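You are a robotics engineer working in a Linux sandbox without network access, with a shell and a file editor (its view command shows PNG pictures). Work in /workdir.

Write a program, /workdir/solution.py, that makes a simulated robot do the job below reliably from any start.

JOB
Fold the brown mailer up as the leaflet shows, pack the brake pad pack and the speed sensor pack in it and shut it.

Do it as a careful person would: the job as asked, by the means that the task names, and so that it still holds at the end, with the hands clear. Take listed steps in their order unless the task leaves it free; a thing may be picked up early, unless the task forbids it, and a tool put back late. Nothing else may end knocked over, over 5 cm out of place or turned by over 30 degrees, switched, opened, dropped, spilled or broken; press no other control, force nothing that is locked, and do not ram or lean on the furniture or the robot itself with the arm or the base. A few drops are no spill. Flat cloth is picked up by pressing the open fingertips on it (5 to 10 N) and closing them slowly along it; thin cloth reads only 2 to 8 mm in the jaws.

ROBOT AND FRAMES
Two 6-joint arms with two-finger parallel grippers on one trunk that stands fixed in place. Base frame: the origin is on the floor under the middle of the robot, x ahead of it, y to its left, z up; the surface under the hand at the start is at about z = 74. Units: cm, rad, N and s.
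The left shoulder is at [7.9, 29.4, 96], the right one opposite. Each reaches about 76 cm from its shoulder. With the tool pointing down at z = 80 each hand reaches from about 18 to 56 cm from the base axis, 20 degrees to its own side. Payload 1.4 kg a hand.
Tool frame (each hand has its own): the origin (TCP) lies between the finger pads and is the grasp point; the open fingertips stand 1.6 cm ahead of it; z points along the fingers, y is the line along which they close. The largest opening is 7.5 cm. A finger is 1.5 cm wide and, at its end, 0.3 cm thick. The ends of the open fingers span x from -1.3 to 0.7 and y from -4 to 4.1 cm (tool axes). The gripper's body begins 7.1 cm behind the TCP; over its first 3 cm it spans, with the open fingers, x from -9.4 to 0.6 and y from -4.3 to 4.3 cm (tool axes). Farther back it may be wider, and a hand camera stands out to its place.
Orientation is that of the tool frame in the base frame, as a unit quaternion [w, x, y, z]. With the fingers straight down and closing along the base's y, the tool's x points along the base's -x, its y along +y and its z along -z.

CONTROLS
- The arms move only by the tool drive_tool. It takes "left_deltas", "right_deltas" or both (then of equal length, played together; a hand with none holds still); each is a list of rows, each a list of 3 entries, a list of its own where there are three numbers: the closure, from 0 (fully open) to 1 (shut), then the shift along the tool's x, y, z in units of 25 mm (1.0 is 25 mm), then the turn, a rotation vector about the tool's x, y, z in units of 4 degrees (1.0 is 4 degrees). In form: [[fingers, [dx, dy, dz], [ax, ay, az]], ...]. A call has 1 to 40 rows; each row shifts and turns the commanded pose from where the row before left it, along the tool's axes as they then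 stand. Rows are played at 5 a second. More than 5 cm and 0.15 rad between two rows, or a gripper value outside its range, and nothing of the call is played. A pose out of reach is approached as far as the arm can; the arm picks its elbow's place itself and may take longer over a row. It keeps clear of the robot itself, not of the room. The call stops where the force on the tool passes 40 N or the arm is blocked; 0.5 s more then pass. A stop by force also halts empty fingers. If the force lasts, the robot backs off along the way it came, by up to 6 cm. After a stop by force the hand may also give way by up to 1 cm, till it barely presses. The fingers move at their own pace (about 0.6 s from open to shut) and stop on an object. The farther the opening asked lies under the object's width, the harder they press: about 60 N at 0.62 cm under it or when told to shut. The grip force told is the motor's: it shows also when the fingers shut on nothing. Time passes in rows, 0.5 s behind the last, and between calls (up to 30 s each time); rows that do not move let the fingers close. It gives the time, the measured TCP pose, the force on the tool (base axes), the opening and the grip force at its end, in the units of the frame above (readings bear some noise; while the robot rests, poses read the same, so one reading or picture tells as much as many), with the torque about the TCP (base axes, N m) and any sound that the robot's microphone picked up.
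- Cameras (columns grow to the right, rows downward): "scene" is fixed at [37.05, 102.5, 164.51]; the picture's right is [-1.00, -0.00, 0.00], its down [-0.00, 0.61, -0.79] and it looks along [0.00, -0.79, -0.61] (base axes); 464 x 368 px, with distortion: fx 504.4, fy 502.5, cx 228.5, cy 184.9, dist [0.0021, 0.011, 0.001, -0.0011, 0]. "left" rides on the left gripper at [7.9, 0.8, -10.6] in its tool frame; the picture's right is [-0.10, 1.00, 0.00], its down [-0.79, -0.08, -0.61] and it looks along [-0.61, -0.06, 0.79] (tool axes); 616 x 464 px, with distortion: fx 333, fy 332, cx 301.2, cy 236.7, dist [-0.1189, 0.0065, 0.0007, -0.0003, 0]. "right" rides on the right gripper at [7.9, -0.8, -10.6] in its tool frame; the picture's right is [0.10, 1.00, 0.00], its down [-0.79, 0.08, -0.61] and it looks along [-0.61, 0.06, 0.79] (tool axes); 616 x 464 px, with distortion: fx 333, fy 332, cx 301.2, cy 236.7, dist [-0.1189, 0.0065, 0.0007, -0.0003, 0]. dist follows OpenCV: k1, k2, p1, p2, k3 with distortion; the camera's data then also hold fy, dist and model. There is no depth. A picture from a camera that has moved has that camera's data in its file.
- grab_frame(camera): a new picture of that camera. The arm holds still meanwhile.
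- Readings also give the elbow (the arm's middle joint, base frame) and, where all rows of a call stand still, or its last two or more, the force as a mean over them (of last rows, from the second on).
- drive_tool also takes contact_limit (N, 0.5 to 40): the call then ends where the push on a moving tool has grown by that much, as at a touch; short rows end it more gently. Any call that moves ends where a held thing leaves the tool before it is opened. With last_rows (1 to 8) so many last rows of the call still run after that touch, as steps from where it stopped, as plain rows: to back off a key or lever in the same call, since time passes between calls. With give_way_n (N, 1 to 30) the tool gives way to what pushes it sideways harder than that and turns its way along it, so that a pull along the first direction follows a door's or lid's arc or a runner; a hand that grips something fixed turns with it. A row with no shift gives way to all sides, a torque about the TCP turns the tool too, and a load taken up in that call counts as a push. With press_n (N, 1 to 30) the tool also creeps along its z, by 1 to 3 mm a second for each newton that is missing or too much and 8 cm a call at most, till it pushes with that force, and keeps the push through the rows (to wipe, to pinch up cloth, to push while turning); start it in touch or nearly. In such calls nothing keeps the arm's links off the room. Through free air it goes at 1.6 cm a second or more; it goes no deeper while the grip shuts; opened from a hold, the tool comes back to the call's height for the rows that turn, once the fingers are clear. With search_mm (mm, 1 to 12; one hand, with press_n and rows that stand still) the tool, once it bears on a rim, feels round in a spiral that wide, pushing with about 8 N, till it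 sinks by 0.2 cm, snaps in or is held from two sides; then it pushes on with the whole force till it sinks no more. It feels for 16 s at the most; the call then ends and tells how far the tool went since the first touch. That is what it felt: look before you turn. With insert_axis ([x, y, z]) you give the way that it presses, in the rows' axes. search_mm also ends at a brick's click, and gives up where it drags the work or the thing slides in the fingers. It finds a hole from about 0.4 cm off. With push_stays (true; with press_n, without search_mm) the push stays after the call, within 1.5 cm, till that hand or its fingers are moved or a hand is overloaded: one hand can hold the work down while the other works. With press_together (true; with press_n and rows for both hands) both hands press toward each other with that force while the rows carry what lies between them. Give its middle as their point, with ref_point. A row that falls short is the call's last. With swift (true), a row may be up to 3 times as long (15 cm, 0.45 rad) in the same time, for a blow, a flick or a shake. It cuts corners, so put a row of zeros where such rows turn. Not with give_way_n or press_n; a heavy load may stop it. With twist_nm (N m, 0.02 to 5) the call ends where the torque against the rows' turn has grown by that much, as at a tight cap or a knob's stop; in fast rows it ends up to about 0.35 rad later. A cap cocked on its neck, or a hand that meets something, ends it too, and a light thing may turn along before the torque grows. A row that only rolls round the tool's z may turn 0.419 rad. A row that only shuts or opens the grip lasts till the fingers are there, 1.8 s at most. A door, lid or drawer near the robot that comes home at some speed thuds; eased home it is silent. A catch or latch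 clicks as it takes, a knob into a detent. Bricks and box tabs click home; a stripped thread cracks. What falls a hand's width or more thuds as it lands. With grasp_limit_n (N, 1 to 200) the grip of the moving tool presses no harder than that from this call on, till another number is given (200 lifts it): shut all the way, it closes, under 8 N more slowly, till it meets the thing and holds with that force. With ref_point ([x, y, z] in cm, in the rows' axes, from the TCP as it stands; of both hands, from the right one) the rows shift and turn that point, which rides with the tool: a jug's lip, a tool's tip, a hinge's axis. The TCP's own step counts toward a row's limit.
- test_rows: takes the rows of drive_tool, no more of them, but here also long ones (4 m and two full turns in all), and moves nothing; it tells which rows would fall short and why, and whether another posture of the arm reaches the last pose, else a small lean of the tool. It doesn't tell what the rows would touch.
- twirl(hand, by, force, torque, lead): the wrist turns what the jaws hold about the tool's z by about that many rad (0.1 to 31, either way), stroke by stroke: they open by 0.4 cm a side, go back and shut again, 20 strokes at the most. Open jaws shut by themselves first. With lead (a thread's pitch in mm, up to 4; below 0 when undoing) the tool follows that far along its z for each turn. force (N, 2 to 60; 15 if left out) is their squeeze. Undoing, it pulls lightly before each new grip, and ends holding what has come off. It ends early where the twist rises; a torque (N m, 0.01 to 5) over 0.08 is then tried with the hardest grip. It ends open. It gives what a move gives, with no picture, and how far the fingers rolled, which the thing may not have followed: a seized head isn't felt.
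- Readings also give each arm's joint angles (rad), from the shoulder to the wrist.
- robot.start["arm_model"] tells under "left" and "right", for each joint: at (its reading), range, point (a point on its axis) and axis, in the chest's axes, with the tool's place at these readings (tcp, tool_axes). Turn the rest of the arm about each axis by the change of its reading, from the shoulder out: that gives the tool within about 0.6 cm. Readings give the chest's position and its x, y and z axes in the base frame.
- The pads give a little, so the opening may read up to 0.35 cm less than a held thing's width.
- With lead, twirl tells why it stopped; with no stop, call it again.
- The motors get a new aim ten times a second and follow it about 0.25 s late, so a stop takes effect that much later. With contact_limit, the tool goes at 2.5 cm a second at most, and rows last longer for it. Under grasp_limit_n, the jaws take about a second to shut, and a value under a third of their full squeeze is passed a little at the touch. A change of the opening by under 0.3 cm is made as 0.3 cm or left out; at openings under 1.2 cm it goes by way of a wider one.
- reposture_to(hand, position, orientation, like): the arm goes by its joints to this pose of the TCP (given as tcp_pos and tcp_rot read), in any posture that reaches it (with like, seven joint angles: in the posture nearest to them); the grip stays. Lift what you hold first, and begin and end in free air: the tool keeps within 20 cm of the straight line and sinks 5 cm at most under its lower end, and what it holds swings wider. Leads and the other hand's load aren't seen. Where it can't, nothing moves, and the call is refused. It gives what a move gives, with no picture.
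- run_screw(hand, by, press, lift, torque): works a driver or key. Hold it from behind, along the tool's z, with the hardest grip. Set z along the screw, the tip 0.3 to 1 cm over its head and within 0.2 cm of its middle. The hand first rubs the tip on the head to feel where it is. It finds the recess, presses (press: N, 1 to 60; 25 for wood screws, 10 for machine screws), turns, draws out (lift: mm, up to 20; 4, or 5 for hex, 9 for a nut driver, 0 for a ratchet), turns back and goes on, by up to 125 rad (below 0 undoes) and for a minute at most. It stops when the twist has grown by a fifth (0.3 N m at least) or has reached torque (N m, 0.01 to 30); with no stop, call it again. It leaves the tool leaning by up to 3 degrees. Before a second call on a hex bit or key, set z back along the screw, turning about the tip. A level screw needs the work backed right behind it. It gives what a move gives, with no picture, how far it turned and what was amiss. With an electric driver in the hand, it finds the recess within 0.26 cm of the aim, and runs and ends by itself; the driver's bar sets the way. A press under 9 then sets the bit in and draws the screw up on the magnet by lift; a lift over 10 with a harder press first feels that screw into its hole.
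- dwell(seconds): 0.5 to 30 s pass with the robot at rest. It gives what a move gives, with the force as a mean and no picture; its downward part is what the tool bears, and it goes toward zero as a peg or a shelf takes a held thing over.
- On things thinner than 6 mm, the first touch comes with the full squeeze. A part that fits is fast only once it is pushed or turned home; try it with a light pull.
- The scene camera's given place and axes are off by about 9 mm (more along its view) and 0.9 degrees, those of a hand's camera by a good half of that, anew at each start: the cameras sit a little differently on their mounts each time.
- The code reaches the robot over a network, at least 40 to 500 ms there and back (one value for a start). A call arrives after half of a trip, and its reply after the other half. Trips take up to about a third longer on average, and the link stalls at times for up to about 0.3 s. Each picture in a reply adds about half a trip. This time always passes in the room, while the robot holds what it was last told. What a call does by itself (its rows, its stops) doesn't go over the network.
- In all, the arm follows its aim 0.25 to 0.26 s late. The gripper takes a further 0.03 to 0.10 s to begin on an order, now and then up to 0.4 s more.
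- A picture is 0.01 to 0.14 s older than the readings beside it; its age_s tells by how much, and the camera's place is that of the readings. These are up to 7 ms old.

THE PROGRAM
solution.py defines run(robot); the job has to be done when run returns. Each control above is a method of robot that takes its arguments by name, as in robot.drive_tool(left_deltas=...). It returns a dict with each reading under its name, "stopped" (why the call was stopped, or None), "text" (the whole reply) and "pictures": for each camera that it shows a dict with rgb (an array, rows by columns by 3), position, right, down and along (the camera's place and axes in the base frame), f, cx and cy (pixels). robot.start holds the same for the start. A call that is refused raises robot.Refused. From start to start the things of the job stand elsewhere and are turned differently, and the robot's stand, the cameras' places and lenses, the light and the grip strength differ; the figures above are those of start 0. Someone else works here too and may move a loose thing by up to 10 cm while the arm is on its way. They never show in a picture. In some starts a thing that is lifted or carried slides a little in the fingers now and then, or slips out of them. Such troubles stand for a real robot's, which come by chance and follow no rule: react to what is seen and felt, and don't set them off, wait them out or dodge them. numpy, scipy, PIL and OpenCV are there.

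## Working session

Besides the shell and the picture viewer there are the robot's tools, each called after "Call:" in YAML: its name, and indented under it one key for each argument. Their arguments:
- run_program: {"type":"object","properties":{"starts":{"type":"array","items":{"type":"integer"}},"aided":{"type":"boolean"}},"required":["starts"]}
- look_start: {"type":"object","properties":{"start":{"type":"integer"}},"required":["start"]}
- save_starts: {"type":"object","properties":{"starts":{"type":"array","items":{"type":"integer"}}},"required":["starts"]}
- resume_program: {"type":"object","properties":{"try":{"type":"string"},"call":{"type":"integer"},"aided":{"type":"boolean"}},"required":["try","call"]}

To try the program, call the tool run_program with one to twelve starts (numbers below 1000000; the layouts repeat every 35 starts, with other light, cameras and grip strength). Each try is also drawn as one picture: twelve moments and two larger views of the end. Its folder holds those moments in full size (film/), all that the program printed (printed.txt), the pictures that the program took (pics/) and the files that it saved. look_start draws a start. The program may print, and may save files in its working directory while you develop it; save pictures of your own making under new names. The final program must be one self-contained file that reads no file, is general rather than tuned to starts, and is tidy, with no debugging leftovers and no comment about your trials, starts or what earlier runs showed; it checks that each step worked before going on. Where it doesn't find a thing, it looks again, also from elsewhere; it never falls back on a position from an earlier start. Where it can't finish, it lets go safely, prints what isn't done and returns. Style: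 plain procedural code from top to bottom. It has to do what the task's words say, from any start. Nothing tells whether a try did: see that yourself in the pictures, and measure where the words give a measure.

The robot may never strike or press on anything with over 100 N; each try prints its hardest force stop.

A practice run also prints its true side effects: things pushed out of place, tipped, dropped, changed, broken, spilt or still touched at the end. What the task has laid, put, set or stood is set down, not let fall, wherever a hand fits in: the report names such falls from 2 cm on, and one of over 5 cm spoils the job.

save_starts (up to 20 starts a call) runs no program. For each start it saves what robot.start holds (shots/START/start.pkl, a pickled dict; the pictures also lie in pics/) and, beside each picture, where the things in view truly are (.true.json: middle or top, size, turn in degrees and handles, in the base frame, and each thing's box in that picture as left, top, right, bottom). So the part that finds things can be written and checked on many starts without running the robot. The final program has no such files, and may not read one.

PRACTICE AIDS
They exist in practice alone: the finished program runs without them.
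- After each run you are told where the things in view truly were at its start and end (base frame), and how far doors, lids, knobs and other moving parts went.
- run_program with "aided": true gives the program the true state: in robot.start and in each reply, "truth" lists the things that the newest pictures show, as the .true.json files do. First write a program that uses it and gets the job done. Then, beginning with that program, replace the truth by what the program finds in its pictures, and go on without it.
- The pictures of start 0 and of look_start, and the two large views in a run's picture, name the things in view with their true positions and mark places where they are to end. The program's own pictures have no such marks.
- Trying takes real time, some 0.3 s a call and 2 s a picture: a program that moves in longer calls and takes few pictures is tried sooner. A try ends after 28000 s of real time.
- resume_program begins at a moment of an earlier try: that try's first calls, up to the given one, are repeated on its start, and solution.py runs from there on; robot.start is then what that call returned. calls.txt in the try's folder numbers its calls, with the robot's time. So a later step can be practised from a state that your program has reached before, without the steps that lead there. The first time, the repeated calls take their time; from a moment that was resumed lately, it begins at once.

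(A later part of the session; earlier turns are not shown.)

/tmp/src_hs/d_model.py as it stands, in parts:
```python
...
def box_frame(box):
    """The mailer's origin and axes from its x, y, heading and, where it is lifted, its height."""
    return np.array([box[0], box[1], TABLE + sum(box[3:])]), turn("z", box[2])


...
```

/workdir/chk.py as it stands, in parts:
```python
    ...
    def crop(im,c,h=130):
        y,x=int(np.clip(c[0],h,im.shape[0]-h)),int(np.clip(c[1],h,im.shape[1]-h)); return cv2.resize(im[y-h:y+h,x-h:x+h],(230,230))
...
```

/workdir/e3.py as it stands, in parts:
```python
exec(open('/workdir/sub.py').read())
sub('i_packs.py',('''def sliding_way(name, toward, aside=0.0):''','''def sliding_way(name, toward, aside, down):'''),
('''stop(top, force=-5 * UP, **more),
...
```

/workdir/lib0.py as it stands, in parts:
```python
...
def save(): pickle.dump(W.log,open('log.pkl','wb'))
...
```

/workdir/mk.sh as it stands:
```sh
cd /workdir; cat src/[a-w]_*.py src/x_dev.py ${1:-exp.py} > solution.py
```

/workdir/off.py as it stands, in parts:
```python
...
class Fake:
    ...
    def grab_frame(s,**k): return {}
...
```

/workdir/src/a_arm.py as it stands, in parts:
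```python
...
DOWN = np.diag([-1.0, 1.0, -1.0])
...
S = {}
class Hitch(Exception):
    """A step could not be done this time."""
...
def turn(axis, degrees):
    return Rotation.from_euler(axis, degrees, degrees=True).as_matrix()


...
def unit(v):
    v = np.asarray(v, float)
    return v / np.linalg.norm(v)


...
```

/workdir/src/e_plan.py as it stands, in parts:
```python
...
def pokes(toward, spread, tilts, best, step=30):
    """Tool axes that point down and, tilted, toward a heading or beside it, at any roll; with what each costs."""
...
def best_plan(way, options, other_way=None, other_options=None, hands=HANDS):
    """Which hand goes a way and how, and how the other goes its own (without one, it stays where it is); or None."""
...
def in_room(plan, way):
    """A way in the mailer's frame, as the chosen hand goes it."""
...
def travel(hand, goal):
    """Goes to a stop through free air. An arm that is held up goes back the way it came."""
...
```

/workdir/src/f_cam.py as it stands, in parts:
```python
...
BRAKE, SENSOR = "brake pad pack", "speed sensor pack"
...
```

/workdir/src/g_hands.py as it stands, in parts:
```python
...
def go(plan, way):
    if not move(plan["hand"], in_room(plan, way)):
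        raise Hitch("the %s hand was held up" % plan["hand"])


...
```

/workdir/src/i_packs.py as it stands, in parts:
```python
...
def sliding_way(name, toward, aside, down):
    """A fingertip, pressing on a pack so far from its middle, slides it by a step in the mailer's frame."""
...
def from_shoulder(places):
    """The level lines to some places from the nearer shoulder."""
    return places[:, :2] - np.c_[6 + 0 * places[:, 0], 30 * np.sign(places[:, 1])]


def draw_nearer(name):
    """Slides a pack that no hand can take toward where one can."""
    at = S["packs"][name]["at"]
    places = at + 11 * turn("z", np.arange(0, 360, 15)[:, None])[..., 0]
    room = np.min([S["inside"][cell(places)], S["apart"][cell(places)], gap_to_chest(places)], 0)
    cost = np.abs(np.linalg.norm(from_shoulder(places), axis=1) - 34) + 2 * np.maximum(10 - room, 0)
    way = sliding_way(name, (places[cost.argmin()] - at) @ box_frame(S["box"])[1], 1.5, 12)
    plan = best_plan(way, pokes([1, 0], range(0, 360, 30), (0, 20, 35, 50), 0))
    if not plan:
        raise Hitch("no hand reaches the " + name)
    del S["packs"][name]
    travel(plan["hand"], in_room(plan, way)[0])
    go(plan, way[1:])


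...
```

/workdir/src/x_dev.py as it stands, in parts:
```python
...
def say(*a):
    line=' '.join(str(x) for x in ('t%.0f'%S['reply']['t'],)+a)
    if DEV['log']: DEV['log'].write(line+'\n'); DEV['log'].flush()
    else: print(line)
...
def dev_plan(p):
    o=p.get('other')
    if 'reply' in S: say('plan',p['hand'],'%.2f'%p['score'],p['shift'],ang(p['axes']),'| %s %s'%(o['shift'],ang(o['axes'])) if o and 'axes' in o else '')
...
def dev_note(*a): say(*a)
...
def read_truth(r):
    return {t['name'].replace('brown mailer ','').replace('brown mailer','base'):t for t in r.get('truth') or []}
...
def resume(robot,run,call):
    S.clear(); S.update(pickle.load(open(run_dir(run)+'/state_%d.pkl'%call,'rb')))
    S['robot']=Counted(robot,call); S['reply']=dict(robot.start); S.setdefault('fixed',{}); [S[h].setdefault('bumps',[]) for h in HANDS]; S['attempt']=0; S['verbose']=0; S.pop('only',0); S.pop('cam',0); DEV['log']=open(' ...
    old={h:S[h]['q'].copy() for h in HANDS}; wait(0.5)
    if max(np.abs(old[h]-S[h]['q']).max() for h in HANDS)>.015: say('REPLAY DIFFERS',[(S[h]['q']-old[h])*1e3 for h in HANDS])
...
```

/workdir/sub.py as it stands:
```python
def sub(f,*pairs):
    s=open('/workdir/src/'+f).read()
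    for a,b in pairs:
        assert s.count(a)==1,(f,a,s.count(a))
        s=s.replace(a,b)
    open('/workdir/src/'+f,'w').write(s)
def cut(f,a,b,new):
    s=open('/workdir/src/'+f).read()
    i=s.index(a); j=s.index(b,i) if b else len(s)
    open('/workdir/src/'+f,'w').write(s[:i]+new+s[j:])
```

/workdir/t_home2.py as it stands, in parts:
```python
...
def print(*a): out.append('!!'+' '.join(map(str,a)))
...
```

```bash
cd /workdir && ls runs/177_start3067 runs/178_start3067 runs/177_start3067/film; cat runs/177_start3067/printed.txt; cat runs/178_start3067/log.txt | head -80; sed -n 318,360p src/a_arm.py
```

```text
runs/177_start3067:
calls.txt
film
film.png
pics
printed.txt
solution.py

runs/177_start3067/film:
00_0s.png
01_11s.png
02_28s.png
03_46s.png
04_60s.png
05_76s.png
06_96s.png
07_112s.png
08_132s.png
09_153s.png
10_181s.png
11_195s.png

runs/178_start3067:
calls.txt
film
film.png
log.txt
obs_0035.pkl
obs_0050.pkl
obs_0065.pkl
obs_0080.pkl
pics
printed.txt
solution.py
state_37.pkl
state_50.pkl
state_65.pkl
state_80.pkl
trace.pkl
Stopped: could not set the brake pad pack aside. Not done: lay out, fold front and back, fold ears, fold sides, pack both, fold lid, shut lid.
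t40  obs35 llllllrrrrrr 0.94  [ 40.  -32.2 -59.8] err[0.1 0.2 0.3]  
t40  pack brake (array([ 76.3, -11.3,  73.9]), 79, np.float64(1.7), np.float64(0.48)) ([75.1, -11.9, 74.8], -99.0)
t40  pack speed (array([ 21.9, -44. ,  73.8]), -8, np.float64(1.7), np.float64(0.36)) ([21.6, -43.8, 74.8], -8.0)
t53 MARK go call 37
t58    before settle [-0.2 -0.1 -0.4]
t59 [ 1.2 41.   2.6] r tip [ 1.1 41.1  2.5] F [ 2.2  6.4 -2.6] op 0.0 38.2
t61 [ 1.2 41.   1.6] r tip [ 1.6 41.2  2.3] F [ -3.2 -12.3   5.8] op 0.0 38.6
t62 [ 1.2 41.   1.6] r tip [ 1.3 41.2  1.9] F [ -3.6 -13.8  11.3] op 0.0 38.5
t66 [-1.6 30.4  1.6] r tip [-2.2 29.6  0.3] F [ 1.6 11.2 -2.2] op 0.0 38.0
t68 [-1.6 30.4  1.6] r tip [-1.5 30.1  1.1] F [-0.4  0.1 -5.2] op 0.0 38.5
t69 [-1.6 30.4  7.6] r tip [-1.4 30.7  8.1] F [ 0.8  2.6 -4.7] op 0.0 38.5
t69  pack brake (array([ 75.9, -12.5,  74.1]), 81, np.float64(1.7), np.float64(0.13)) ([74.5, -12.0, 74.8], -98.0)
t74  obs50 lr 0.93  [ 39.8 -32.2 -59.8] err[-0.1  0.2  0.3]  
t74 MARK set aside call 50
t81    before settle [-0.  -0.3 -0.5]
t84 [ 2.3 40.2  2.8] r tip [ 2.5 40.2  2.8] F [ 4.8 12.1 -4.8] op 0.0 38.6
t85 [ 2.3 40.2  1.8] r tip [ 2.4 40.3  2.1] F [ -6.2 -19.1   6.3] op 0.0 38.7
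t86 [ 2.3 40.2  1.8] r tip [ 2.3 40.2  1.9] F [ 0.6 -2.1  5.8] op 0.0 39.0
t90 [-0.6 29.6  1.8] r tip [-0.8 28.7  0.3] F [ 1.7 10.7 -3.3] op 0.0 38.6
t91 [-0.6 29.6  1.8] r tip [-0.6 29.2  1.2] F [ 2.9  7.  -6.1] op 0.0 38.1
t93 [-0.6 29.6  7.8] r tip [-0.3 29.7  8. ] F [-0.5 -1.3 -5. ] op 0.0 38.9
t93  pack brake (array([ 76.2, -12.8,  73.9]), 88, np.float64(1.7), np.float64(0.33)) ([74.2, -12.1, 74.8], -98.0)
t98  obs65 lr 0.94  [ 39.7 -32.2 -59.9] err[-0.2  0.1  0.2]  
t98 MARK set aside call 65
t112    before settle [ 0.  -0.3 -0.6]
t113 [ 2.8 40.6  2.6] r tip [ 2.9 40.5  2.5] F [ 3.6  8.9 -3.8] op 0.0 38.8
t114 [ 2.8 40.6  1.6] r tip [ 3.1 40.8  2.1] F [ -6.1 -18.7   6.8] op 0.0 38.3
t116 [ 2.8 40.6  1.6] r tip [ 3.1 40.7  1.9] F [ -5.  -13.   10.5] op 0.0 38.8
t120 [-0.1 30.   1.6] r tip [-0.5 29.2  0.2] F [ 3.  11.7 -2.2] op 0.0 38.2
t121 [-0.1 30.   1.6] r tip [-0.1 29.7  1.2] F [ 0.8 -0.7 -6.4] op 0.0 38.4
t123 [-0.1 30.   7.6] r tip [ 0.  30.   7.7] F [-0.3 -0.4 -4.1] op 0.0 38.8
t123  pack brake (array([ 74.6, -11.3,  74. ]), 81, np.float64(1.7), np.float64(0.12)) ([74.1, -12.1, 74.8], -98.0)
t136  obs80 lr 0.94  [ 39.8 -32.1 -59.8] err[-0.1  0.2  0.3]  
t136 MARK set aside call 80
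            q, room = joints_for(hand, tip - TIP * R[:, 2], R)
            if room < -0.1:
                raise Hitch("a pose is out of the %s arm's reach" % hand)
            route.append((q, opening, force))
        last = goal
    return route


def move(hand, way):
    """Takes the fingertips along a way of stops. Says whether nothing stopped them."""
    first = 0
    for k, goal in enumerate(way):
        if goal["exact"] or goal.get("pause") or S.get('verbose',0)>1 or k == len(way) - 1:
            for _ in range(3):
                aims = against_friction(hand, route_through(hand, way[first:k + 1]))
                if play({hand: aims + aims[-1:] * int(goal.get("pause", 0) / 0.2)}):
                    break
                first += int(np.argmin([np.linalg.norm(pose_of(hand)[0] - s["tip"]) for s in way[first:k + 1]]))
                if not S["harmless"] or np.linalg.norm(pose_of(hand)[0] - way[first]["tip"]) > 3:
                    return False
            if goal["exact"]:
                settle(hand, goal)
            dev_stop(hand, goal)
            if np.linalg.norm(pose_of(hand)[0] - goal["tip"]) > goal.get("near", 99):
                return False
            first = k + 1
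    return True


def settle(hand, goal, tries=4):
    """Corrects each joint by what it still misses."""
    arm = S[hand]
    wanted = joints_for(hand, goal["tip"] - TIP * goal["R"][:, 2], goal["R"])[0]
    for _ in range(tries):
        if not goal["exact"] < np.linalg.norm(pose_of(hand)[0] - goal["tip"]) < goal.get("mend", 1.2):
            break
        miss = wanted - (arm["q"] - BACKLASH * arm["lag"])
        lead = np.copysign(drag(arm["q"], miss), miss)
        rest = arm["q"] + effort(hand, arm["q"], arm["force"])
        aim = np.where((arm["aim"] - rest) / lead > 0.4, arm["aim"] + miss, rest + miss + 0.8 * lead)
        aim = np.where(np.abs(miss) > [0.0012, 0.0015, 0.0015, 0.003, 0.004, 0.01], aim, arm["aim"])
        if not play({hand: [(within_limits(aim), arm["asked"])]}):
            break
```

View /workdir/runs/178_start3067/film.png

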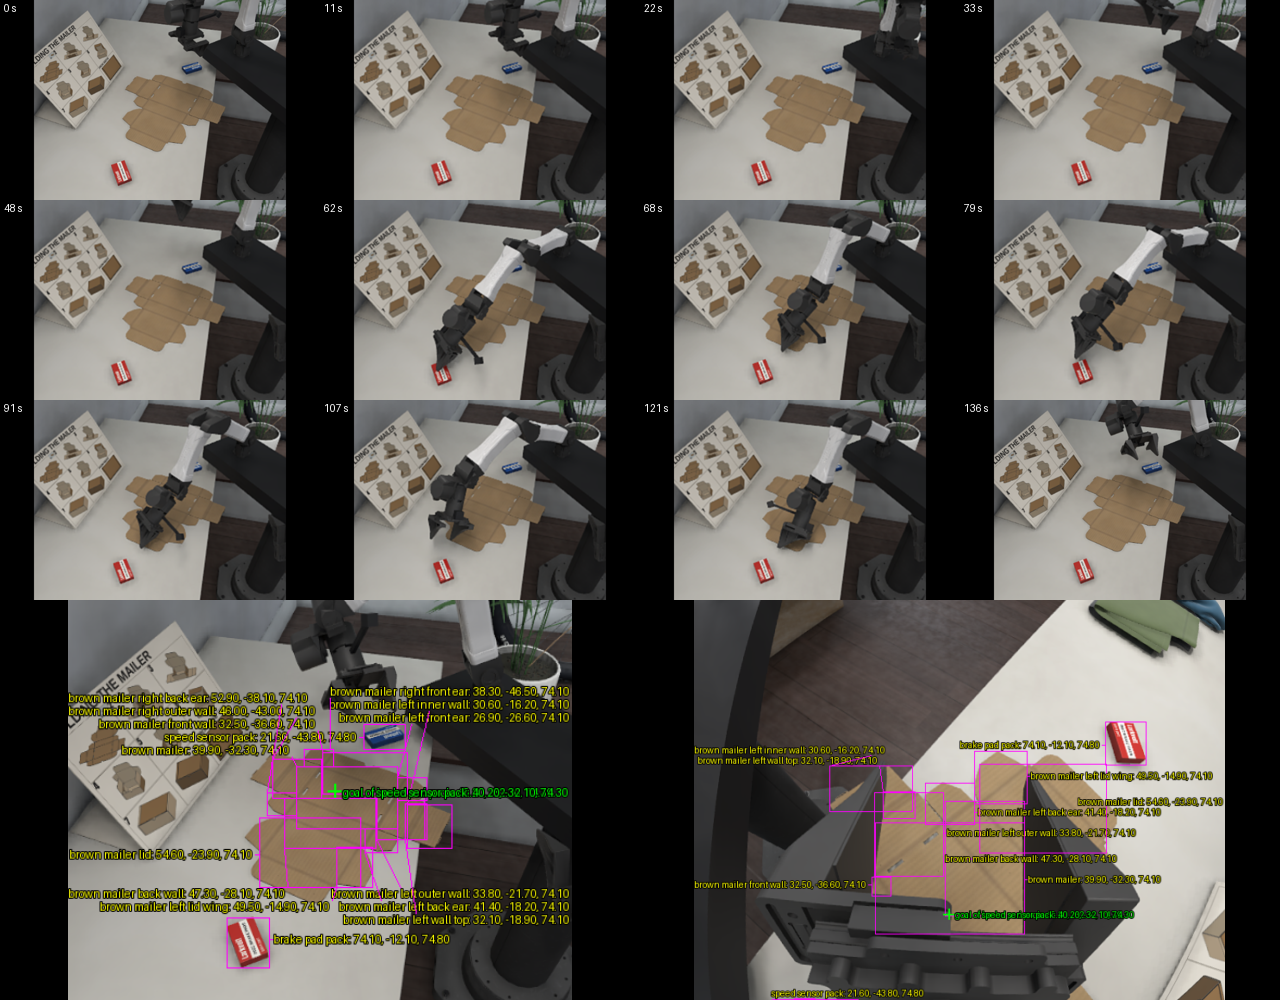

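```bash
cd /workdir && grep -n "PACKS *=" -A3 src/*.py; cat t_far.py; cat lib0.py | head -40; ls runs | grep -E "start(22|57|92|127|1037|1002|2017|1072)$"; for r in runs/176_start127 runs/176_start92; do echo $r; cat $r/printed.txt; done
```

```text
src/f_cam.py:6:PACKS = {BRAKE: np.array([7.5, 4.8, 1.7]), SENSOR: np.array([8.5, 4.5, 1.7])}
src/f_cam.py-7-
src/f_cam.py-8-
src/f_cam.py-9-def project(view, points):
import os
exec(open('/workdir/off.py').read())
seen={}
for d in sorted(glob.glob('/workdir/runs/1[4-7]*_start*')):
    n=int(d.split('start')[1])%35
    if os.path.exists(d+'/log.txt'):
        L=[l for l in open(d+'/log.txt') if 'MARK lay_out' in l]
        if L: seen[n]=(d.split('/')[-1],int(L[0].split()[-1]))
for n,(r,c) in sorted(seen.items()):
    state(r,c)
    print(n,r,[(p['at'][:2].round().tolist(),round(float(np.linalg.norm(from_shoulder(p['at'][None]))))) for p in S['packs'].values()])
import numpy as np, pickle, os, time
from scipy.spatial.transform import Rotation as Rot
np.set_printoptions(precision=2,suppress=True,linewidth=200)
def q2R(q): return Rot.from_quat([q[1],q[2],q[3],q[0]]).as_matrix()
DOWN=np.diag([-1.,1,-1])
def E(seq,*a): return Rot.from_euler(seq,a if len(a)>1 else a[0],degrees=True).as_matrix()
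class W: pass
def init(robot):
    W.robot=robot; W.st=robot.start; W.cmd={}; W.g={}; W.log=[]
    for h in ('left','right'):
        W.cmd[h]=meas(h); W.g[h]=1-W.st[h+'_opening']/7.5
def meas(h): return np.array(W.st[h+'_tcp_pos']),q2R(W.st[h+'_tcp_rot'])
def rows_to(p0,R0,p,R,g,v=3,w=0.12,n=None):
    rv=Rot.from_matrix(R0.T@R).as_rotvec()
    n=n or int(max(np.linalg.norm(p-p0)/v,np.linalg.norm(rv)/w,0))+1
    return [[g,((R0@Rot.from_rotvec(rv*i/n).as_matrix()).T@(p-p0)/n/2.5).tolist(),(rv/n/np.radians(4)).tolist()] for i in range(n)]
def drive(**k):
    W.st=W.robot.drive_tool(**k); return W.st
def go(h,p,R,g=None,v=3,w=0.12,frm='meas',**k):
    p=np.array(p,float)
    if g is not None: W.g[h]=g
    p0,R0=meas(h) if frm=='meas' else W.cmd[h]
    drive(**{h+'_deltas':rows_to(p0,R0,p,R,W.g[h],v,w)},**k)
    W.cmd[h]=(p,R)
    rep(h)
def rep(h,tag=''):
    p,R=meas(h); pc,Rc=W.cmd[h]
    print(tag,h,'t',W.st['t'],'p',p,'err',p-pc,'rot',np.degrees(Rot.from_matrix(R@Rc.T).as_rotvec()),'F',W.st[h+'_wrist_force'],'op',W.st[h+'_opening'],W.st['stopped'] or '',[l for l in W.st['text'].split('\n') if 'reach' in l or 'sound' in l])
def grab(c):
    r=W.robot.grab_frame(camera=c); W.log.append((c,dict(W.st),r)); return r
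def save(): pickle.dump(W.log,open('log.pkl','wb'))
SIDE={'left':1,'right':-1}
def ik(h,p,R):
    w=np.asarray(p,float)-16.63*R[:,2]-4.4*R[:,0]-[6,30*SIDE[h],96]
    az=np.arctan2(w[1],w[0]); c,s=np.cos(az),np.sin(az)
    M=np.array([[c,s,0],[-s,c,0],[0,0,1]])@R@DOWN
    a=np.arctan2(M[0,2],M[2,2]); b=-np.arcsin(np.clip(M[1,2],-1,1)); r=np.arctan2(M[1,0],M[1,1])
    u=np.hypot(w[0],w[1])-2+7.4*np.sin(a); v=w[2]+7.4*np.cos(a); d=np.hypot(u,v)
    e=np.arccos(np.clip((d*d-26.4**2-25.22**2)/(2*26.4*25.22),-1,1))
    q2=np.arctan2(u,v)-np.arctan2(25.22*np.sin(e),26.4+25.22*np.cos(e)); q3=e+0.2402
132_start22
134_start22
136_start22
159_start57
174_start2017
176_start127
176_start2017
176_start92
runs/176_start127
set the speed sensor pack aside: the pack has moved
fold the back ear: the hands need more room for this
lock a side wall: the left hand was held up
fold a wing: the hands need more room for this
runs/176_start92
set the speed sensor pack aside: the pack has moved
fold the back ear: the hands need more room for this
pack the brake pad pack: the pack has slipped out
fold a wing: the hands need more room for this
```

```bash
cd /workdir && cat > e4.py <<'EOF'
exec(open('/workdir/sub.py').read())
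sub('i_packs.py',('''    way = sliding_way(name, (places[cost.argmin()] - at) @ box_frame(S["box"])[1], 1.5, 12)
    plan = best_plan(way, pokes([1, 0], range(0, 360, 30), (0, 20, 35, 50), 0))
    if not plan:
        raise Hitch("no hand reaches the " + name)
''','''    for down in (12, 10, 8.5, 7, 5):
        way = sliding_way(name, (places[cost.argmin()] - at) @ box_frame(S["box"])[1], 1.5, down)
        plan = best_plan(way, pokes([1, 0], range(0, 360, 30), (0, 20, 35, 50), 0))
        if plan:
            break
    else:
        raise Hitch("no hand reaches the " + name)
    dev_plan(plan)
    dev_note("down", down, plan["axes"])
'''))
EOF
python3 e4.py && sh mk.sh
```

```text
(no output)
```

Call:
resume_program:
  try: "178_start3067"
  call: 37
  aided: true

```text
start 3067: the program ran to its end; ended at 182 s after 50 calls; force stops 1, the hardest at 40 N; side effects: none; picture: runs/180_start3067/film.png
truly, at the start (base frame, cm): brown mailer middle [39.9, -32.3, 74.1], turned -60.0 degrees; brake pad pack middle [75.1, -11.9, 74.8], turned -99.0 degrees; brown mailer inside top [40.2, -32.1, 74.3], turned -60.0 degrees; speed sensor pack middle [21.6, -43.8, 74.8], turned -8.0 degrees; brown mailer front wall middle [32.5, -36.6, 74.1], turned to 0.0 degrees (shut 90.0, open 0.0); brown mailer left front ear middle [26.9, -26.6, 74.1], turned to -0.0 degrees (shut 90.0, open 0.0); brown mailer left outer wall middle [33.8, -21.7, 74.1], turned to -0.0 degrees (shut 90.0, open 0.0); brown mailer left wall top middle [32.1, -18.9, 74.1], turned to -0.0 degrees (shut 90.0, open 0.0); brown mailer right front ear middle [38.3, -46.5, 74.1], turned to -0.0 degrees (shut 90.0, open 0.0); brown mailer left inner wall middle [30.6,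 -16.2, 74.1], turned to -0.0 degrees (shut 90.0, open 0.0); brown mailer right outer wall middle [46.0, -43.0, 74.1], turned to -0.0 degrees (shut 90.0, open 0.0); brown mailer back wall middle [47.3, -28.1, 74.1], turned to -0.0 degrees (shut 90.0, open 0.0); brown mailer left back ear middle [41.4, -18.2, 74.1], turned to 0.0 degrees (shut 90.0, open 0.0); brown mailer right wall top middle [47.6, -45.8, 74.1], turned to 0.0 degrees (shut 90.0, open 0.0); brown mailer right back ear middle [52.9, -38.1, 74.1], turned to 0.0 degrees (shut 90.0, open 0.0); brown mailer right inner wall middle [49.2, -48.5, 74.1], turned to 0.0 degrees (shut 90.0, open 0.0)
truly, at the end (base frame, cm): brown mailer middle [39.9, -32.3, 74.1], turned -60.0 degrees; brake pad pack middle [73.2, -12.5, 74.8], turned -101.0 degrees; brown mailer inside top [40.2, -32.1, 74.3], turned -60.0 degrees; speed sensor pack middle [21.6, -43.8, 74.8], turned -8.0 degrees; brown mailer left outer wall middle [33.8, -21.7, 74.1], turned to -0.0 degrees (shut 90.0, open 0.0); brown mailer back wall middle [47.3, -28.1, 74.1], turned to -0.0 degrees (shut 90.0, open 0.0); brown mailer left back ear middle [41.4, -18.2, 74.1], turned to 0.0 degrees (shut 90.0, open 0.0); brown mailer front wall middle [32.5, -36.6, 74.1], turned to 0.0 degrees (shut 90.0, open 0.0); brown mailer left wall top middle [32.1, -18.9, 74.1], turned to -0.0 degrees (shut 90.0, open 0.0); brown mailer left front ear middle [26.9, -26.6, 74.1], turned to -0.0 degrees (shut 90.0, open 0.0); brown mailer left inner wall middle [30.6, -16.2, 74.1], turned to -0.0 degrees (shut 90.0, open 0.0); brown mailer lid middle [54.6, -23.9, 74.1], turned to -0.0 degrees (shut 90.0, open 0.0); brown mailer left lid wing middle [49.5, -14.9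, 74.1], turned to 0.0 degrees (shut 90.0, open 0.0); brown mailer right outer wall middle [46.0, -43.0, 74.1], turned to -0.0 degrees (shut 90.0, open 0.0); brown mailer right back ear middle [52.9, -38.1, 74.1], turned to 0.0 degrees (shut 90.0, open 0.0); brown mailer right front ear middle [38.3, -46.5, 74.1], turned to -0.0 degrees (shut 90.0, open 0.0)
truly, parts that move: brown mailer front wall turns from 90 (shut) to 0 (open) degrees: 0 at the start, 0 to 0 on the way, 0 at the end; brown mailer left front ear turns from 90 (shut) to 0 (open) degrees: -0 at the start, -0 to -0 on the way, -0 at the end; brown mailer left outer wall turns from 90 (shut) to 0 (open) degrees: -0 at the start, -0 to -0 on the way, -0 at the end; brown mailer left wall top turns from 90 (shut) to 0 (open) degrees: -0 at the start, -0 to -0 on the way, -0 at the end; brown mailer right front ear turns from 90 (shut) to 0 (open) degrees: -0 at the start, -0 to -0 on the way, -0 at the end; brown mailer left inner wall turns from 90 (shut) to 0 (open) degrees: -0 at the start, -0 to -0 on the way, -0 at the end; brown mailer right outer wall turns from 90 (shut) to 0 (open) degrees: -0 at the start, -0 to -0 on the way, -0 at the end; brown mailer back wall turns from 90 (shut) to 0 (open) degrees: -0 at the start, -0 to -0 on the way, -0 at the end
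set aside: the right hand was held up
```

```bash
cd /workdir && cat runs/180_start3067/log.txt; ls runs/180_start3067/film
```

```text
t54 plan right 0.05 [0. 0. 0.] tilt50 az90 
t54 down 8.5 [[ 1.   0.   0. ]
 [-0.  -0.6  0.8]
 [ 0.  -0.8 -0.6]]
t67    before settle [-0.4 -0.2 -0.4]
t69 [ 1.2 41.   2.6] r tip [ 1.3 41.1  2.7] F [-0.6 -0.8  4.7] op 0.0 38.6
t71 [ 1.2 41.   1.6] r tip [ 1.2 41.4  2.3] F [ -5.2 -20.4   6. ] op 0.0 38.4
t72 STOP row 3 (right hand): the arm was blocked (hand on something outside) 
t72   at right [ 76.4 -12.9  76.2] [ 1.5 41.3  2.2] q [0.2 1.5 0.6 0.2 0.2 1.8] F [ 5.4  1.3 -0.1] want [ 0.   0.  -8.5] ommanded pose is now the measured one
t74 STOP row 4 (right hand): the arm was blocked 
t74   at right [ 76.5 -13.   76.2] [ 1.6 41.3  2.2] q [0.2 1.5 0.6 0.2 0.2 1.8] F [2.7 0.3 0.3] want [ 0.   0.  -8.5] sured one
t77 STOP row 4 (right hand): the arm was blocked (hand on something outside) 
t77   at right [ 76.6 -12.9  76.3] [ 1.6 41.4  2.3] q [0.2 1.5 0.6 0.2 0.2 1.8] F [5.9 0.8 0.1] want [ 0.   0.  -8.5] ommanded pose is now the measured one
t77 [ 1.2 41.   1.6] r tip [ 1.6 41.4  2.3] F [2.3 5.5 0.1] op 0.0 39.1
t80 [-1.6 30.4  1.6] r tip [-2.2 29.  -0. ] F [ 2.3 10.3  1. ] op 0.0 38.9
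t82 [-1.6 30.4  1.6] r tip [-2.  29.8  0.9] F [-2.  -3.  -1.1] op 0.0 38.7
t84 [-1.6 30.4  7.6] r tip [-2.  30.1  7. ] F [-0.6 -1.2 -5. ] op 0.0 38.5
t84  pack brake (array([ 74.8, -11.3,  73.9]), 80, np.float64(1.7), np.float64(0.14)) ([74.4, -12.0, 74.8], -100.0)
t96  obs56 lr 0.93  [ 39.8 -32.2 -59.8] err[-0.1  0.2  0.3]  
t96 MARK set aside call 56
t96 plan right 0.66 [0. 0. 0.] tilt50 az60 
t96 down 8.5 [[ 0.9  0.2  0.4]
 [-0.2 -0.7  0.7]
 [ 0.4 -0.7 -0.6]]
t111    before settle [ 0.2 -0.  -0.2]
t111 [ 0.8 39.8  2.6] r tip [ 1.  39.8  2.4] F [ -3.6 -18.7   5.5] op 0.0 38.6
t113 [ 0.8 39.8  1.6] r tip [ 1.  40.3  2.4] F [ -1.  -12.8   5.9] op 0.0 38.6
t115 STOP row 3 (right hand): the arm was blocked 
t115   at right [ 75.1 -12.7  76.6] [ 1.  40.3  2.6] q [ 0.4  1.5  0.6  0.2 -0.3  1.9] F [8.3 2.6 0.4] want [ 0.   0.  -8.5] sured one
t117 STOP row 5 (right hand): the arm was blocked 
t117   at right [ 75.1 -12.8  76.5] [ 1.  40.3  2.5] q [ 0.4  1.5  0.7  0.1 -0.3  1.9] F [2.  1.4 0.1] want [ 0.   0.  -8.5] sured one
t119 STOP row 4 (right hand): the arm was blocked 
t119   at right [ 75.1 -12.7  76.6] [ 0.9 40.3  2.6] q [ 0.4  1.5  0.6  0.2 -0.3  1.9] F [ 5.9  2.4 -0.1] want [ 0.   0.  -8.5] sured one
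t119 [ 0.8 39.8  1.6] r tip [ 0.9 40.3  2.6] F [ 0.9  6.3 -0.1] op 0.0 38.5
t123 [-2.1 29.2  1.6] r tip [-1.9 27.9  0.4] F [ 4.1 12.3  2.5] op 0.0 38.4
t124 [-2.1 29.2  1.6] r tip [-2.3 28.9  1.2] F [ 0.5 -2.4 -2.8] op 0.0 38.9
t126 [-2.1 29.2  7.6] r tip [-2.3 29.2  7.2] F [ 0.2  8.2 -4.6] op 0.0 38.7
t126  pack brake (array([ 74.2, -11.9,  73.9]), 79, np.float64(1.7), np.float64(0.18)) ([73.9, -12.2, 74.8], -100.0)
t139  obs72 lr 0.93  [ 39.8 -32.2 -59.8] err[-0.1  0.1  0.3]  
t139 MARK set aside call 72
t139 plan right 0.53 [0. 0. 0.] tilt50 az60 
t139 down 8.5 [[ 0.9  0.2  0.4]
 [-0.2 -0.7  0.7]
 [ 0.4 -0.7 -0.6]]
t154    before settle [-0.1  0.1 -0.1]
t154 [ 0.9 39.   2.6] r tip [ 0.8 39.1  2.5] F [ -4.6 -18.6   5.7] op 0.0 38.7
t156 [ 0.9 39.   1.6] r tip [ 1.  39.4  2.4] F [ -2.3 -14.4   6.5] op 0.0 39.1
t158 STOP row 3 (right hand): the arm was blocked 
t158   at right [ 74.4 -13.5  76.5] [ 1.2 39.4  2.5] q [ 0.4  1.4  0.8  0.1 -0.3  1.9] F [ 4.8  3.  -0.1] want [ 0.   0.  -8.5] sured one
t160 STOP row 4 (right hand): the arm was blocked 
t160   at right [ 74.4 -13.3  76.4] [ 1.1 39.5  2.4] q [ 0.4  1.4  0.8  0.1 -0.3  1.9] F [ 7.   2.  -0.9] want [ 0.   0.  -8.5] sured one
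t162 STOP row 4 (right hand): the arm was blocked 
t162   at right [ 74.5 -13.3  76.6] [ 1.1 39.5  2.6] q [ 0.4  1.4  0.8  0.1 -0.3  1.9] F [3.9 0.9 0. ] want [ 0.   0.  -8.5] sured one
t162 [ 0.9 39.   1.6] r tip [ 1.1 39.5  2.6] F [1.2 3.8 0. ] op 0.0 38.9
t164 STOP row 8 (right hand): the force on the tool passed its limit at 40 N (the reading 
t164   at right [ 68.8 -15.2  74.7] [-0.1 33.6  0.7] q [ 0.4  1.2  1.3 -0.1 -0.3  1.9] F [-4.2 -2.2  1.3] want [-4.9 -1.3 -8.5] adings are from after the stop); the commanded pose is now the measured one
t164 ! set aside: the right hand was held up
t165 [-0.1 33.6  0.7] r tip [-0.2 33.7  0.7] F [ 0.8  1.2 -1.5] op 0.0 38.5
t168 [-2.7 29.5  4.9] r tip [-2.6 29.7  5. ] F [ 1.7 11.5 -6. ] op 2.99 0.1
t181  obs87 lr 0.94  [ 39.7 -32.2 -59.8] err[-0.1  0.2  0.3]  
t181 MARK set aside call 87
00_48s.png
01_54s.png
02_68s.png
03_75s.png
04_93s.png
05_106s.png
06_119s.png
07_126s.png
08_149s.png
09_158s.png
10_177s.png
11_182s.png
```

```bash
cd /workdir && python3 -c "
from PIL import Image
ims=[Image.open('runs/180_start3067/film/'+n) for n in ('03_75s.png','06_119s.png','09_158s.png')]
print(ims[0].size)
W,H=ims[0].size
o=Image.new('RGB',(1500,600))
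for i,m in enumerate(ims): o.paste(m.crop((int(W*.2),int(H*.55),int(W*.6),H)).resize((500,450),Image.LANCZOS),(500*i,0))
o.save('v/far.png')"; grep -n "FINGER *=" -B2 -A14 src/d_model.py; grep -n "def arm_balls" -A20 src/d_model.py; grep -l "set the brake pad pack aside" runs/*/log.txt | tail -30 | head -0; cat runs/174_start2017/printed.txt
```

```text
(640, 400)
119-
120-
121:FINGER = finger_balls()
122-BODY = np.array([[x, y, -8.1, 1.7] for x in (-8, -5.6, -3.2, -0.8) for y in (-3.2, 0, 3.2)]
123-                + [[-4.4, 0, -11, 3.1], [-4.4, 0, -14, 3.1], [8.8, 0, -11.8, 2.3], [5.5, 0, -13, 1.2], [2, 0, -13, 1.2]])
124-# The balls that make up each finger, the hand, its camera, the wrist, the forearm and the upper arm.
125-LIMBS = [np.arange(len(FINGER)), len(FINGER) + np.arange(len(FINGER))] + [
126-    2 * len(FINGER) + np.array(limb) for limb in (range(14), (14, 15, 16), (17, 18, 22), range(22, 28), (19, 20, 21))]
127-
128-
129-def arm_balls(hand, q, opening):
130-    """The balls of an arm, in the base frame, for any number of postures; the fingers' come first."""
131-    p, R = forward(hand, q)
132-    fingers = FINGER + [0, opening / 2, 0, 0]
133-    own = np.r_[fingers, fingers * [1, -1, 1, 1], BODY]
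134-    centres = p[..., None, :] + own[:, :3] @ np.swapaxes(R, -1, -2)
135-    shoulder, elbow, knuckle, wrist = links(hand, q)
129:def arm_balls(hand, q, opening):
130-    """The balls of an arm, in the base frame, for any number of postures; the fingers' come first."""
131-    p, R = forward(hand, q)
132-    fingers = FINGER + [0, opening / 2, 0, 0]
133-    own = np.r_[fingers, fingers * [1, -1, 1, 1], BODY]
134-    centres = p[..., None, :] + own[:, :3] @ np.swapaxes(R, -1, -2)
135-    shoulder, elbow, knuckle, wrist = links(hand, q)
136-    hinge = about(2, q[..., 0])[..., 1]
137-    crook = elbow + 0.24 * np.cross(knuckle - elbow, hinge)
138-    chain = [wrist, wrist + 0.7 * np.cross(wrist - knuckle, hinge), elbow, (elbow + shoulder) / 2, 0.75 * elbow + 0.25 * shoulder]
139-    chain += [knuckle + (crook - knuckle) * t for t in (0, 0.2, 0.4, 0.6, 0.8, 1)]
140-    return np.concatenate([centres, np.stack(chain, -2)], -2), np.r_[own[:, 3], [3.7] * len(chain)]
raise the front and back walls: the mailer is not where it was
fold the back ear: the hands need more room for this
fold the back ear: the mailer is not where it was
fold the back ear: the mailer is not where it was
Stopped: could not fold the back ear. Not done: fold ears, fold sides, pack both, fold lid, shut lid.
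```

View /workdir/v/far.png

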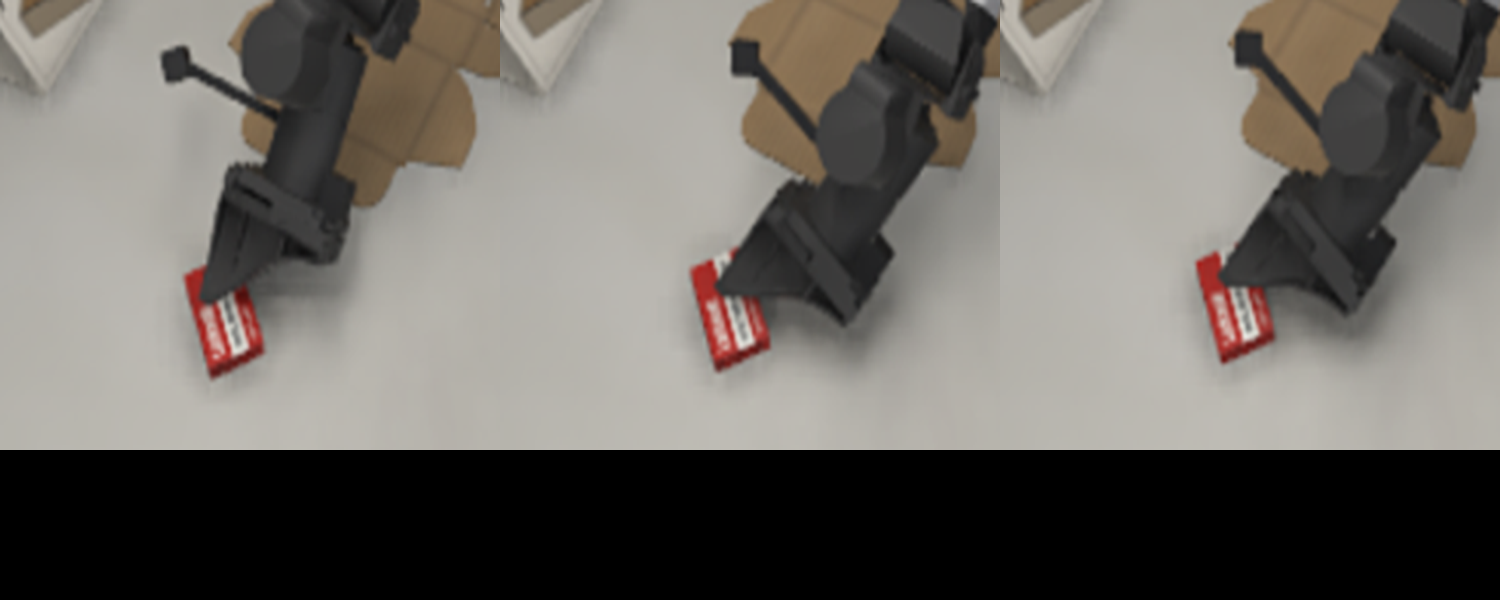

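```bash
cd /workdir && for r in runs/176_start127 runs/176_start92 runs/176_start2017 runs/159_start57 runs/136_start22; do echo $r; ls $r | grep -v obs | grep -v state | tr '\n' ' '; echo; [ -f $r/log.txt ] && grep -m14 -E "pack brake|plan|STOP|MARK" $r/log.txt; done; cat runs/177_start3067/calls.txt | head -5; sed -n 100,121p src/d_model.py
```

```text
runs/176_start127
calls.txt film film.png log.txt pics printed.txt solution.py trace.pkl 
t50  pack brake (array([ 75.8, -11.4,  73.8]), 80, np.float64(1.7), np.float64(0.5)) ([75.1, -11.9, 74.8], -99.0)
t62 plan right 0.99 [0. 0. 0.] tilt50 az60 
t75  pack brake (array([ 66.6, -14.8,  74. ]), 80, np.float64(1.7), np.float64(0.08)) ([65.8, -14.2, 74.8], -99.0)
t80 MARK set the brake pad pack aside call 62
t80 plan right 1.00 [0. 0. 0.] tilt35 az60 
t94  pack brake (array([ 55.5, -16.9,  74. ]), 80, np.float64(1.7), np.float64(0.08)) ([54.8, -16.7, 74.8], -101.0)
t99 MARK set the brake pad pack aside call 71
t99 plan right 1.00 [ 0. -1.  0.] tilt10 az-90 
t104  pack brake (array([ 54.6, -17. ,  73.9]), 80, np.float64(1.7), np.float64(0.12)) ([54.8, -16.7, 74.8], -101.0)
t130  pack brake (array([ 24.8, -59.9,  73.9]), 123, np.float64(1.7), np.float64(0.17)) ([24.5, -59.8, 74.8], -58.0)
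t134 MARK set the brake pad pack aside call 94
t134 plan right 0.36 [ 0. -1.  0.] tilt10 az-90 
t152 MARK set the speed sensor pack aside call 102
t152 plan left 0.24 [-11.   8.   0.] tilt28 az-60 | [ 5. -8.  0.] tilt0 az0
runs/176_start92
calls.txt film film.png log.txt pics printed.txt solution.py trace.pkl 
t46  pack brake (array([ 76. , -11.2,  73.8]), 81, np.float64(1.7), np.float64(0.49)) ([75.1, -11.9, 74.8], -99.0)
t58 plan right 0.79 [0. 0. 0.] tilt50 az60 
t72  pack brake (array([ 74.5, -12.8,  74. ]), 81, np.float64(1.7), np.float64(0.1)) ([73.5, -12.3, 74.8], -99.0)
t76 MARK set the brake pad pack aside call 63
t76 plan right 1.00 [0. 0. 0.] tilt50 az60 
t90  pack brake (array([ 63.9, -15.9,  74. ]), 79, np.float64(1.7), np.float64(0.08)) ([63.4, -15.4, 74.8], -101.0)
t95 MARK set the brake pad pack aside call 74
t95 plan right 1.00 [0. 0. 0.] tilt35 az30 
t115  pack brake LOST ([52.9, -18.6, 74.8], -103.0)
t130  pack brake (array([ 52.9, -18.3,  73.7]), 80, np.float64(1.7), np.float64(0.42)) ([52.9, -18.6, 74.8], -103.0)
t133 MARK set the brake pad pack aside call 89
t133 plan right 1.00 [ 0. -1.  0.] tilt2 az90 
t142  pack brake (array([ 52.8, -17.9,  73.9]), 78, np.float64(1.7), np.float64(0.14)) ([52.9, -18.6, 74.8], -103.0)
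t166  pack brake (array([ 25.2, -60.2,  73.9]), 122, np.float64(1.7), np.float64(0.16)) ([24.7, -60.0, 74.8], 122.0)
runs/176_start2017
calls.txt film film.png log.txt pics printed.txt solution.py trace.pkl 
t36  pack brake (array([ 76. , -11.5,  73.8]), 81, np.float64(1.7), np.float64(0.55)) ([75.1, -11.9, 74.8], -99.0)
t47 plan right 0.91 [ 0. -1.  0.] tilt18 az-90 
t75 MARK set the speed sensor pack aside call 53
t75 plan left 1.00 [-11.   8.   0.] tilt28 az-30 | [ 5. -8.  0.] tilt0 az0
t125 MARK turn the blank call 72
t200 MARK lay_out call 98
t200 plan right 1.00 [0. 0. 0.] tilt90 az70 | [-3.   9.2  0. ] tilt40 az-120
t298 MARK raise the front and back walls call 147
t298 plan right 1.00 [0. 0. 0.] tilt90 az90 
t325 MARK bring the box home call 166
t325 plan right 1.00 [-4.  0.  0.] tilt90 az90 
t359 MARK bring the box home call 186
t359 plan left 1.00 [0. 0. 0.] tilt35 az70 | [17.   3.5  0. ] tilt15 az-120
t419 MARK stand the front wall up call 224
runs/159_start57
calls.txt film film.png log.txt pics printed.txt solution.py trace.pkl 
t36  pack brake (array([ 75.8, -11. ,  73.8]), 80, np.float64(1.7), np.float64(0.49)) ([75.1, -11.9, 74.8], -99.0)
t49 plan right 0.79 [0. 0. 0.] tilt50 az60 
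t64  pack brake (array([ 66.1, -14.5,  74. ]), 82, np.float64(1.7), np.float64(0.11)) ([65.4, -14.2, 74.8], -98.0)
t70 MARK set the brake pad pack aside call 39
t70 plan right 1.00 [0. 0. 0.] tilt35 az60 
t85  pack brake (array([ 55.7, -16.9,  74. ]), 83, np.float64(1.7), np.float64(0.14)) ([54.8, -16.7, 74.8], -97.0)
t92 MARK set the brake pad pack aside call 48
t92 plan right 1.00 [ 0. -1.  0.] tilt10 az-90 
t97  pack brake (array([ 54.6, -16.9,  73.9]), 84, np.float64(1.7), np.float64(0.14)) ([54.8, -16.7, 74.8], -97.0)
t126  pack brake (array([ 28. , -60.2,  73.9]), 128, np.float64(1.7), np.float64(0.18)) ([27.9, -59.9, 74.8], -53.0)
t130 MARK set the brake pad pack aside call 70
t130 plan left 0.54 [-11.   8.   0.] tilt28 az-30 | [ 5. -8.  0.] tilt15 az0
t173 STOP  ['proached as far as the arm can: row 4 (row 4: the arm would meet the other arm; short by 1.3 cm and 0.017 rad)']
t191 MARK turn the blank call 88
runs/136_start22
calls.txt film film.png log.txt pics printed.txt solution.py trace.pkl 
t23  pack brake (array([ 76. , -11.3,  73.7]), 80, np.float64(1.7), np.float64(0.55)) ([75.1, -11.9, 74.8], -99.0)
t34 plan right 1.00 [0. 0. 0.] tilt50 az60 
t46  pack brake (array([ 65.6, -14.8,  74. ]), 83, np.float64(1.7), np.float64(0.09)) ([65.2, -14.4, 74.8], -98.0)
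t50 MARK set the brake pad pack aside call 32
t50 plan right 1.00 [0. 0. 0.] tilt50 az30 
t65  pack brake (array([ 66.8, -14.2,  74. ]), 81, np.float64(1.7), np.float64(0.12)) ([65.2, -14.4, 74.8], -98.0)
t72 MARK set the brake pad pack aside call 40
t72 plan right 1.00 [0. 0. 0.] tilt35 az30 
t85  pack brake (array([ 55.3, -17.8,  73.9]), 83, np.float64(1.7), np.float64(0.2)) ([54.9, -17.2, 74.8], -99.0)
t89 MARK set the brake pad pack aside call 49
t89 plan right 1.00 [ 0. -1.  0.] tilt8 az-90 
t93  pack brake (array([ 54.7, -17.5,  73.9]), 82, np.float64(1.7), np.float64(0.12)) ([54.9, -17.2, 74.8], -99.0)
t115  pack brake (array([ 28. , -60.1,  73.9]), 127, np.float64(1.7), np.float64(0.16)) ([27.6, -59.9, 74.8], -53.0)
t119 MARK set the brake pad pack aside call 68
1 0.8 s drive_tool
2 1.8 s drive_tool
3 2.8 s drive_tool
4 3.7 s drive_tool
5 4.7 s drive_tool


def opened(mask, size):
    return cv2.morphologyEx(mask.astype(np.uint8), cv2.MORPH_OPEN, np.ones((size, size))) > 0


def grown(mask, size):
    return cv2.dilate(mask.astype(np.uint8), np.ones((size, size))) > 0


# ---------------------------------------------------------------- the arms' bulk, as balls (x, y, z, radius)

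def finger_balls():
    balls = []
    for depth, thick, back in ((0.2, 0.35, 0.7), (0.9, 0.5, 1.4), (1.7, 0.65, 2.2), (2.6, 0.9, 3.0), (3.6, 1.25, 4.0),
                               (4.8, 1.7, 5.2), (6.0, 2.3, 7.2), (7.2, 2.9, 9.4)):
        for x in np.linspace(0.65 - thick / 2, thick / 2 - back, min(int((back + 0.65) / 0.9) + 1, 4)):
            balls.append([x, thick / 2, TIP - depth, thick / 2])
    return np.array(balls)


FINGER = finger_balls()
```

```bash
cd /workdir && cat > exp.py <<'EOF'
def where(): 
    T=read_truth(S['robot'].grab_frame(camera='scene')); t=T[BRAKE]; return np.array(t['centre']),t['yaw']
def run(robot):
    resume(robot,'178_start3067',37)
    S.update(verbose=2)
    for down,rolls,tilt,pull in ((7,None,50,.6),(5,(150,180,210,0,30,330),50,.6),(6.5,(0,15,345,180,165,195),45,.6),(6.5,None,50,0.)):
        c,yaw=where(); S['packs'][BRAKE]['at'][:2]=c[:2]
        at=S['packs'][BRAKE]['at']; toward=2.0*unit(np.r_[-from_shoulder(at[None])[0],0])@box_frame(S['box'])[1]
        way=sliding_way(BRAKE,toward,0,down); way[4]['force'][:2]*=pull/.6
        opts=[]
        for aside in range(0,360,15):
            R=turn('z',aside)@turn('y',-tilt)@DOWN
            opts+=[(R@turn('z',r),0) for r in (rolls or (90,270))]
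        plan=best_plan(way,opts)
        if not plan: say('none',down,rolls); continue
        dev_plan(plan); say('axes z-comp',plan['axes'][2])
        try:
            travel(plan['hand'],in_room(plan,way)[0]); go(plan,way[1:])
        except Hitch as e: say(e)
        say('RESULT',down,rolls,tilt,where()[0]-c)
EOF
sh mk.sh
```

```text
(no output)
```

Call:
resume_program:
  try: "178_start3067"
  call: 37
  aided: true

```text
start 3067: the program ran to its end; ended at 98 s after 24 calls; force stops 0; side effects: none; picture: runs/181_start3067/film.png
truly, at the start (base frame, cm): brown mailer middle [39.9, -32.3, 74.1], turned -60.0 degrees; brake pad pack middle [75.1, -11.9, 74.8], turned -99.0 degrees; brown mailer inside top [40.2, -32.1, 74.3], turned -60.0 degrees; speed sensor pack middle [21.6, -43.8, 74.8], turned -8.0 degrees; brown mailer front wall middle [32.5, -36.6, 74.1], turned to 0.0 degrees (shut 90.0, open 0.0); brown mailer left front ear middle [26.9, -26.6, 74.1], turned to -0.0 degrees (shut 90.0, open 0.0); brown mailer left outer wall middle [33.8, -21.7, 74.1], turned to -0.0 degrees (shut 90.0, open 0.0); brown mailer left wall top middle [32.1, -18.9, 74.1], turned to -0.0 degrees (shut 90.0, open 0.0); brown mailer right front ear middle [38.3, -46.5, 74.1], turned to -0.0 degrees (shut 90.0, open 0.0); brown mailer left inner wall middle [30.6, -16.2, 74.1], turned to -0.0 degrees (shut 90.0, open 0.0); brown mailer right outer wall middle [46.0, -43.0, 74.1], turned to -0.0 degrees (shut 90.0, open 0.0); brown mailer back wall middle [47.3, -28.1, 74.1], turned to -0.0 degrees (shut 90.0, open 0.0); brown mailer left back ear middle [41.4, -18.2, 74.1], turned to 0.0 degrees (shut 90.0, open 0.0); brown mailer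 right wall top middle [47.6, -45.8, 74.1], turned to 0.0 degrees (shut 90.0, open 0.0); brown mailer right back ear middle [52.9, -38.1, 74.1], turned to 0.0 degrees (shut 90.0, open 0.0); brown mailer right inner wall middle [49.2, -48.5, 74.1], turned to 0.0 degrees (shut 90.0, open 0.0)
truly, at the end (base frame, cm): brown mailer middle [39.9, -32.3, 74.1], turned -60.0 degrees; brake pad pack middle [75.0, -11.9, 74.8], turned -99.0 degrees; brown mailer inside top [40.2, -32.1, 74.3], turned -60.0 degrees; speed sensor pack middle [21.6, -43.8, 74.8], turned -8.0 degrees; brown mailer tuck flap middle [61.5, -19.9, 74.1], turned to -0.0 degrees (shut 90.0, open 0.0); brown mailer lid middle [54.6, -23.9, 74.1], turned to -0.0 degrees (shut 90.0, open 0.0); brown mailer left lid wing middle [49.5, -14.9, 74.1], turned to 0.0 degrees (shut 90.0, open 0.0); brown mailer right lid wing middle [59.8, -32.8, 74.1], turned to 0.0 degrees (shut 90.0, open 0.0); brown mailer back wall middle [47.3, -28.1, 74.1], turned to -0.0 degrees (shut 90.0, open 0.0); brown mailer left back ear middle [41.4, -18.2, 74.1], turned to 0.0 degrees (shut 90.0, open 0.0); brown mailer right back ear middle [52.9, -38.1, 74.1], turned to 0.0 degrees (shut 90.0, open 0.0); brown mailer left inner wall middle [30.6, -16.2, 74.1], turned to -0.0 degrees (shut 90.0, open 0.0); brown mailer left wall top middle [32.1, -18.9, 74.1], turned to -0.0 degrees (shut 90.0, open 0.0); brown mailer left outer wall middle [33.8, -21.7, 74.1], turned to -0.0 degrees (shut 90.0, open 0.0); brown mailer right outer wall middle [46.0, -43.0, 74.1], turned to -0.0 degrees (shut 90.0, open 0.0); brown mailer right wall top middle [47.6, -45.8, 74.1], turned to 0.0 degrees (shut 90.0, open 0.0)
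truly, parts that move: brown mailer front wall turns from 90 (shut) to 0 (open) degrees: 0 at the start, 0 to 0 on the way, 0 at the end; brown mailer left front ear turns from 90 (shut) to 0 (open) degrees: -0 at the start, -0 to -0 on the way, -0 at the end; brown mailer left outer wall turns from 90 (shut) to 0 (open) degrees: -0 at the start, -0 to -0 on the way, -0 at the end; brown mailer left wall top turns from 90 (shut) to 0 (open) degrees: -0 at the start, -0 to -0 on the way, -0 at the end; brown mailer right front ear turns from 90 (shut) to 0 (open) degrees: -0 at the start, -0 to -0 on the way, -0 at the end; brown mailer left inner wall turns from 90 (shut) to 0 (open) degrees: -0 at the start, -0 to -0 on the way, -0 at the end; brown mailer right outer wall turns from 90 (shut) to 0 (open) degrees: -0 at the start, -0 to -0 on the way, -0 at the end; brown mailer back wall turns from 90 (shut) to 0 (open) degrees: -0 at the start, -0 to -0 on the way, -0 at the end
```

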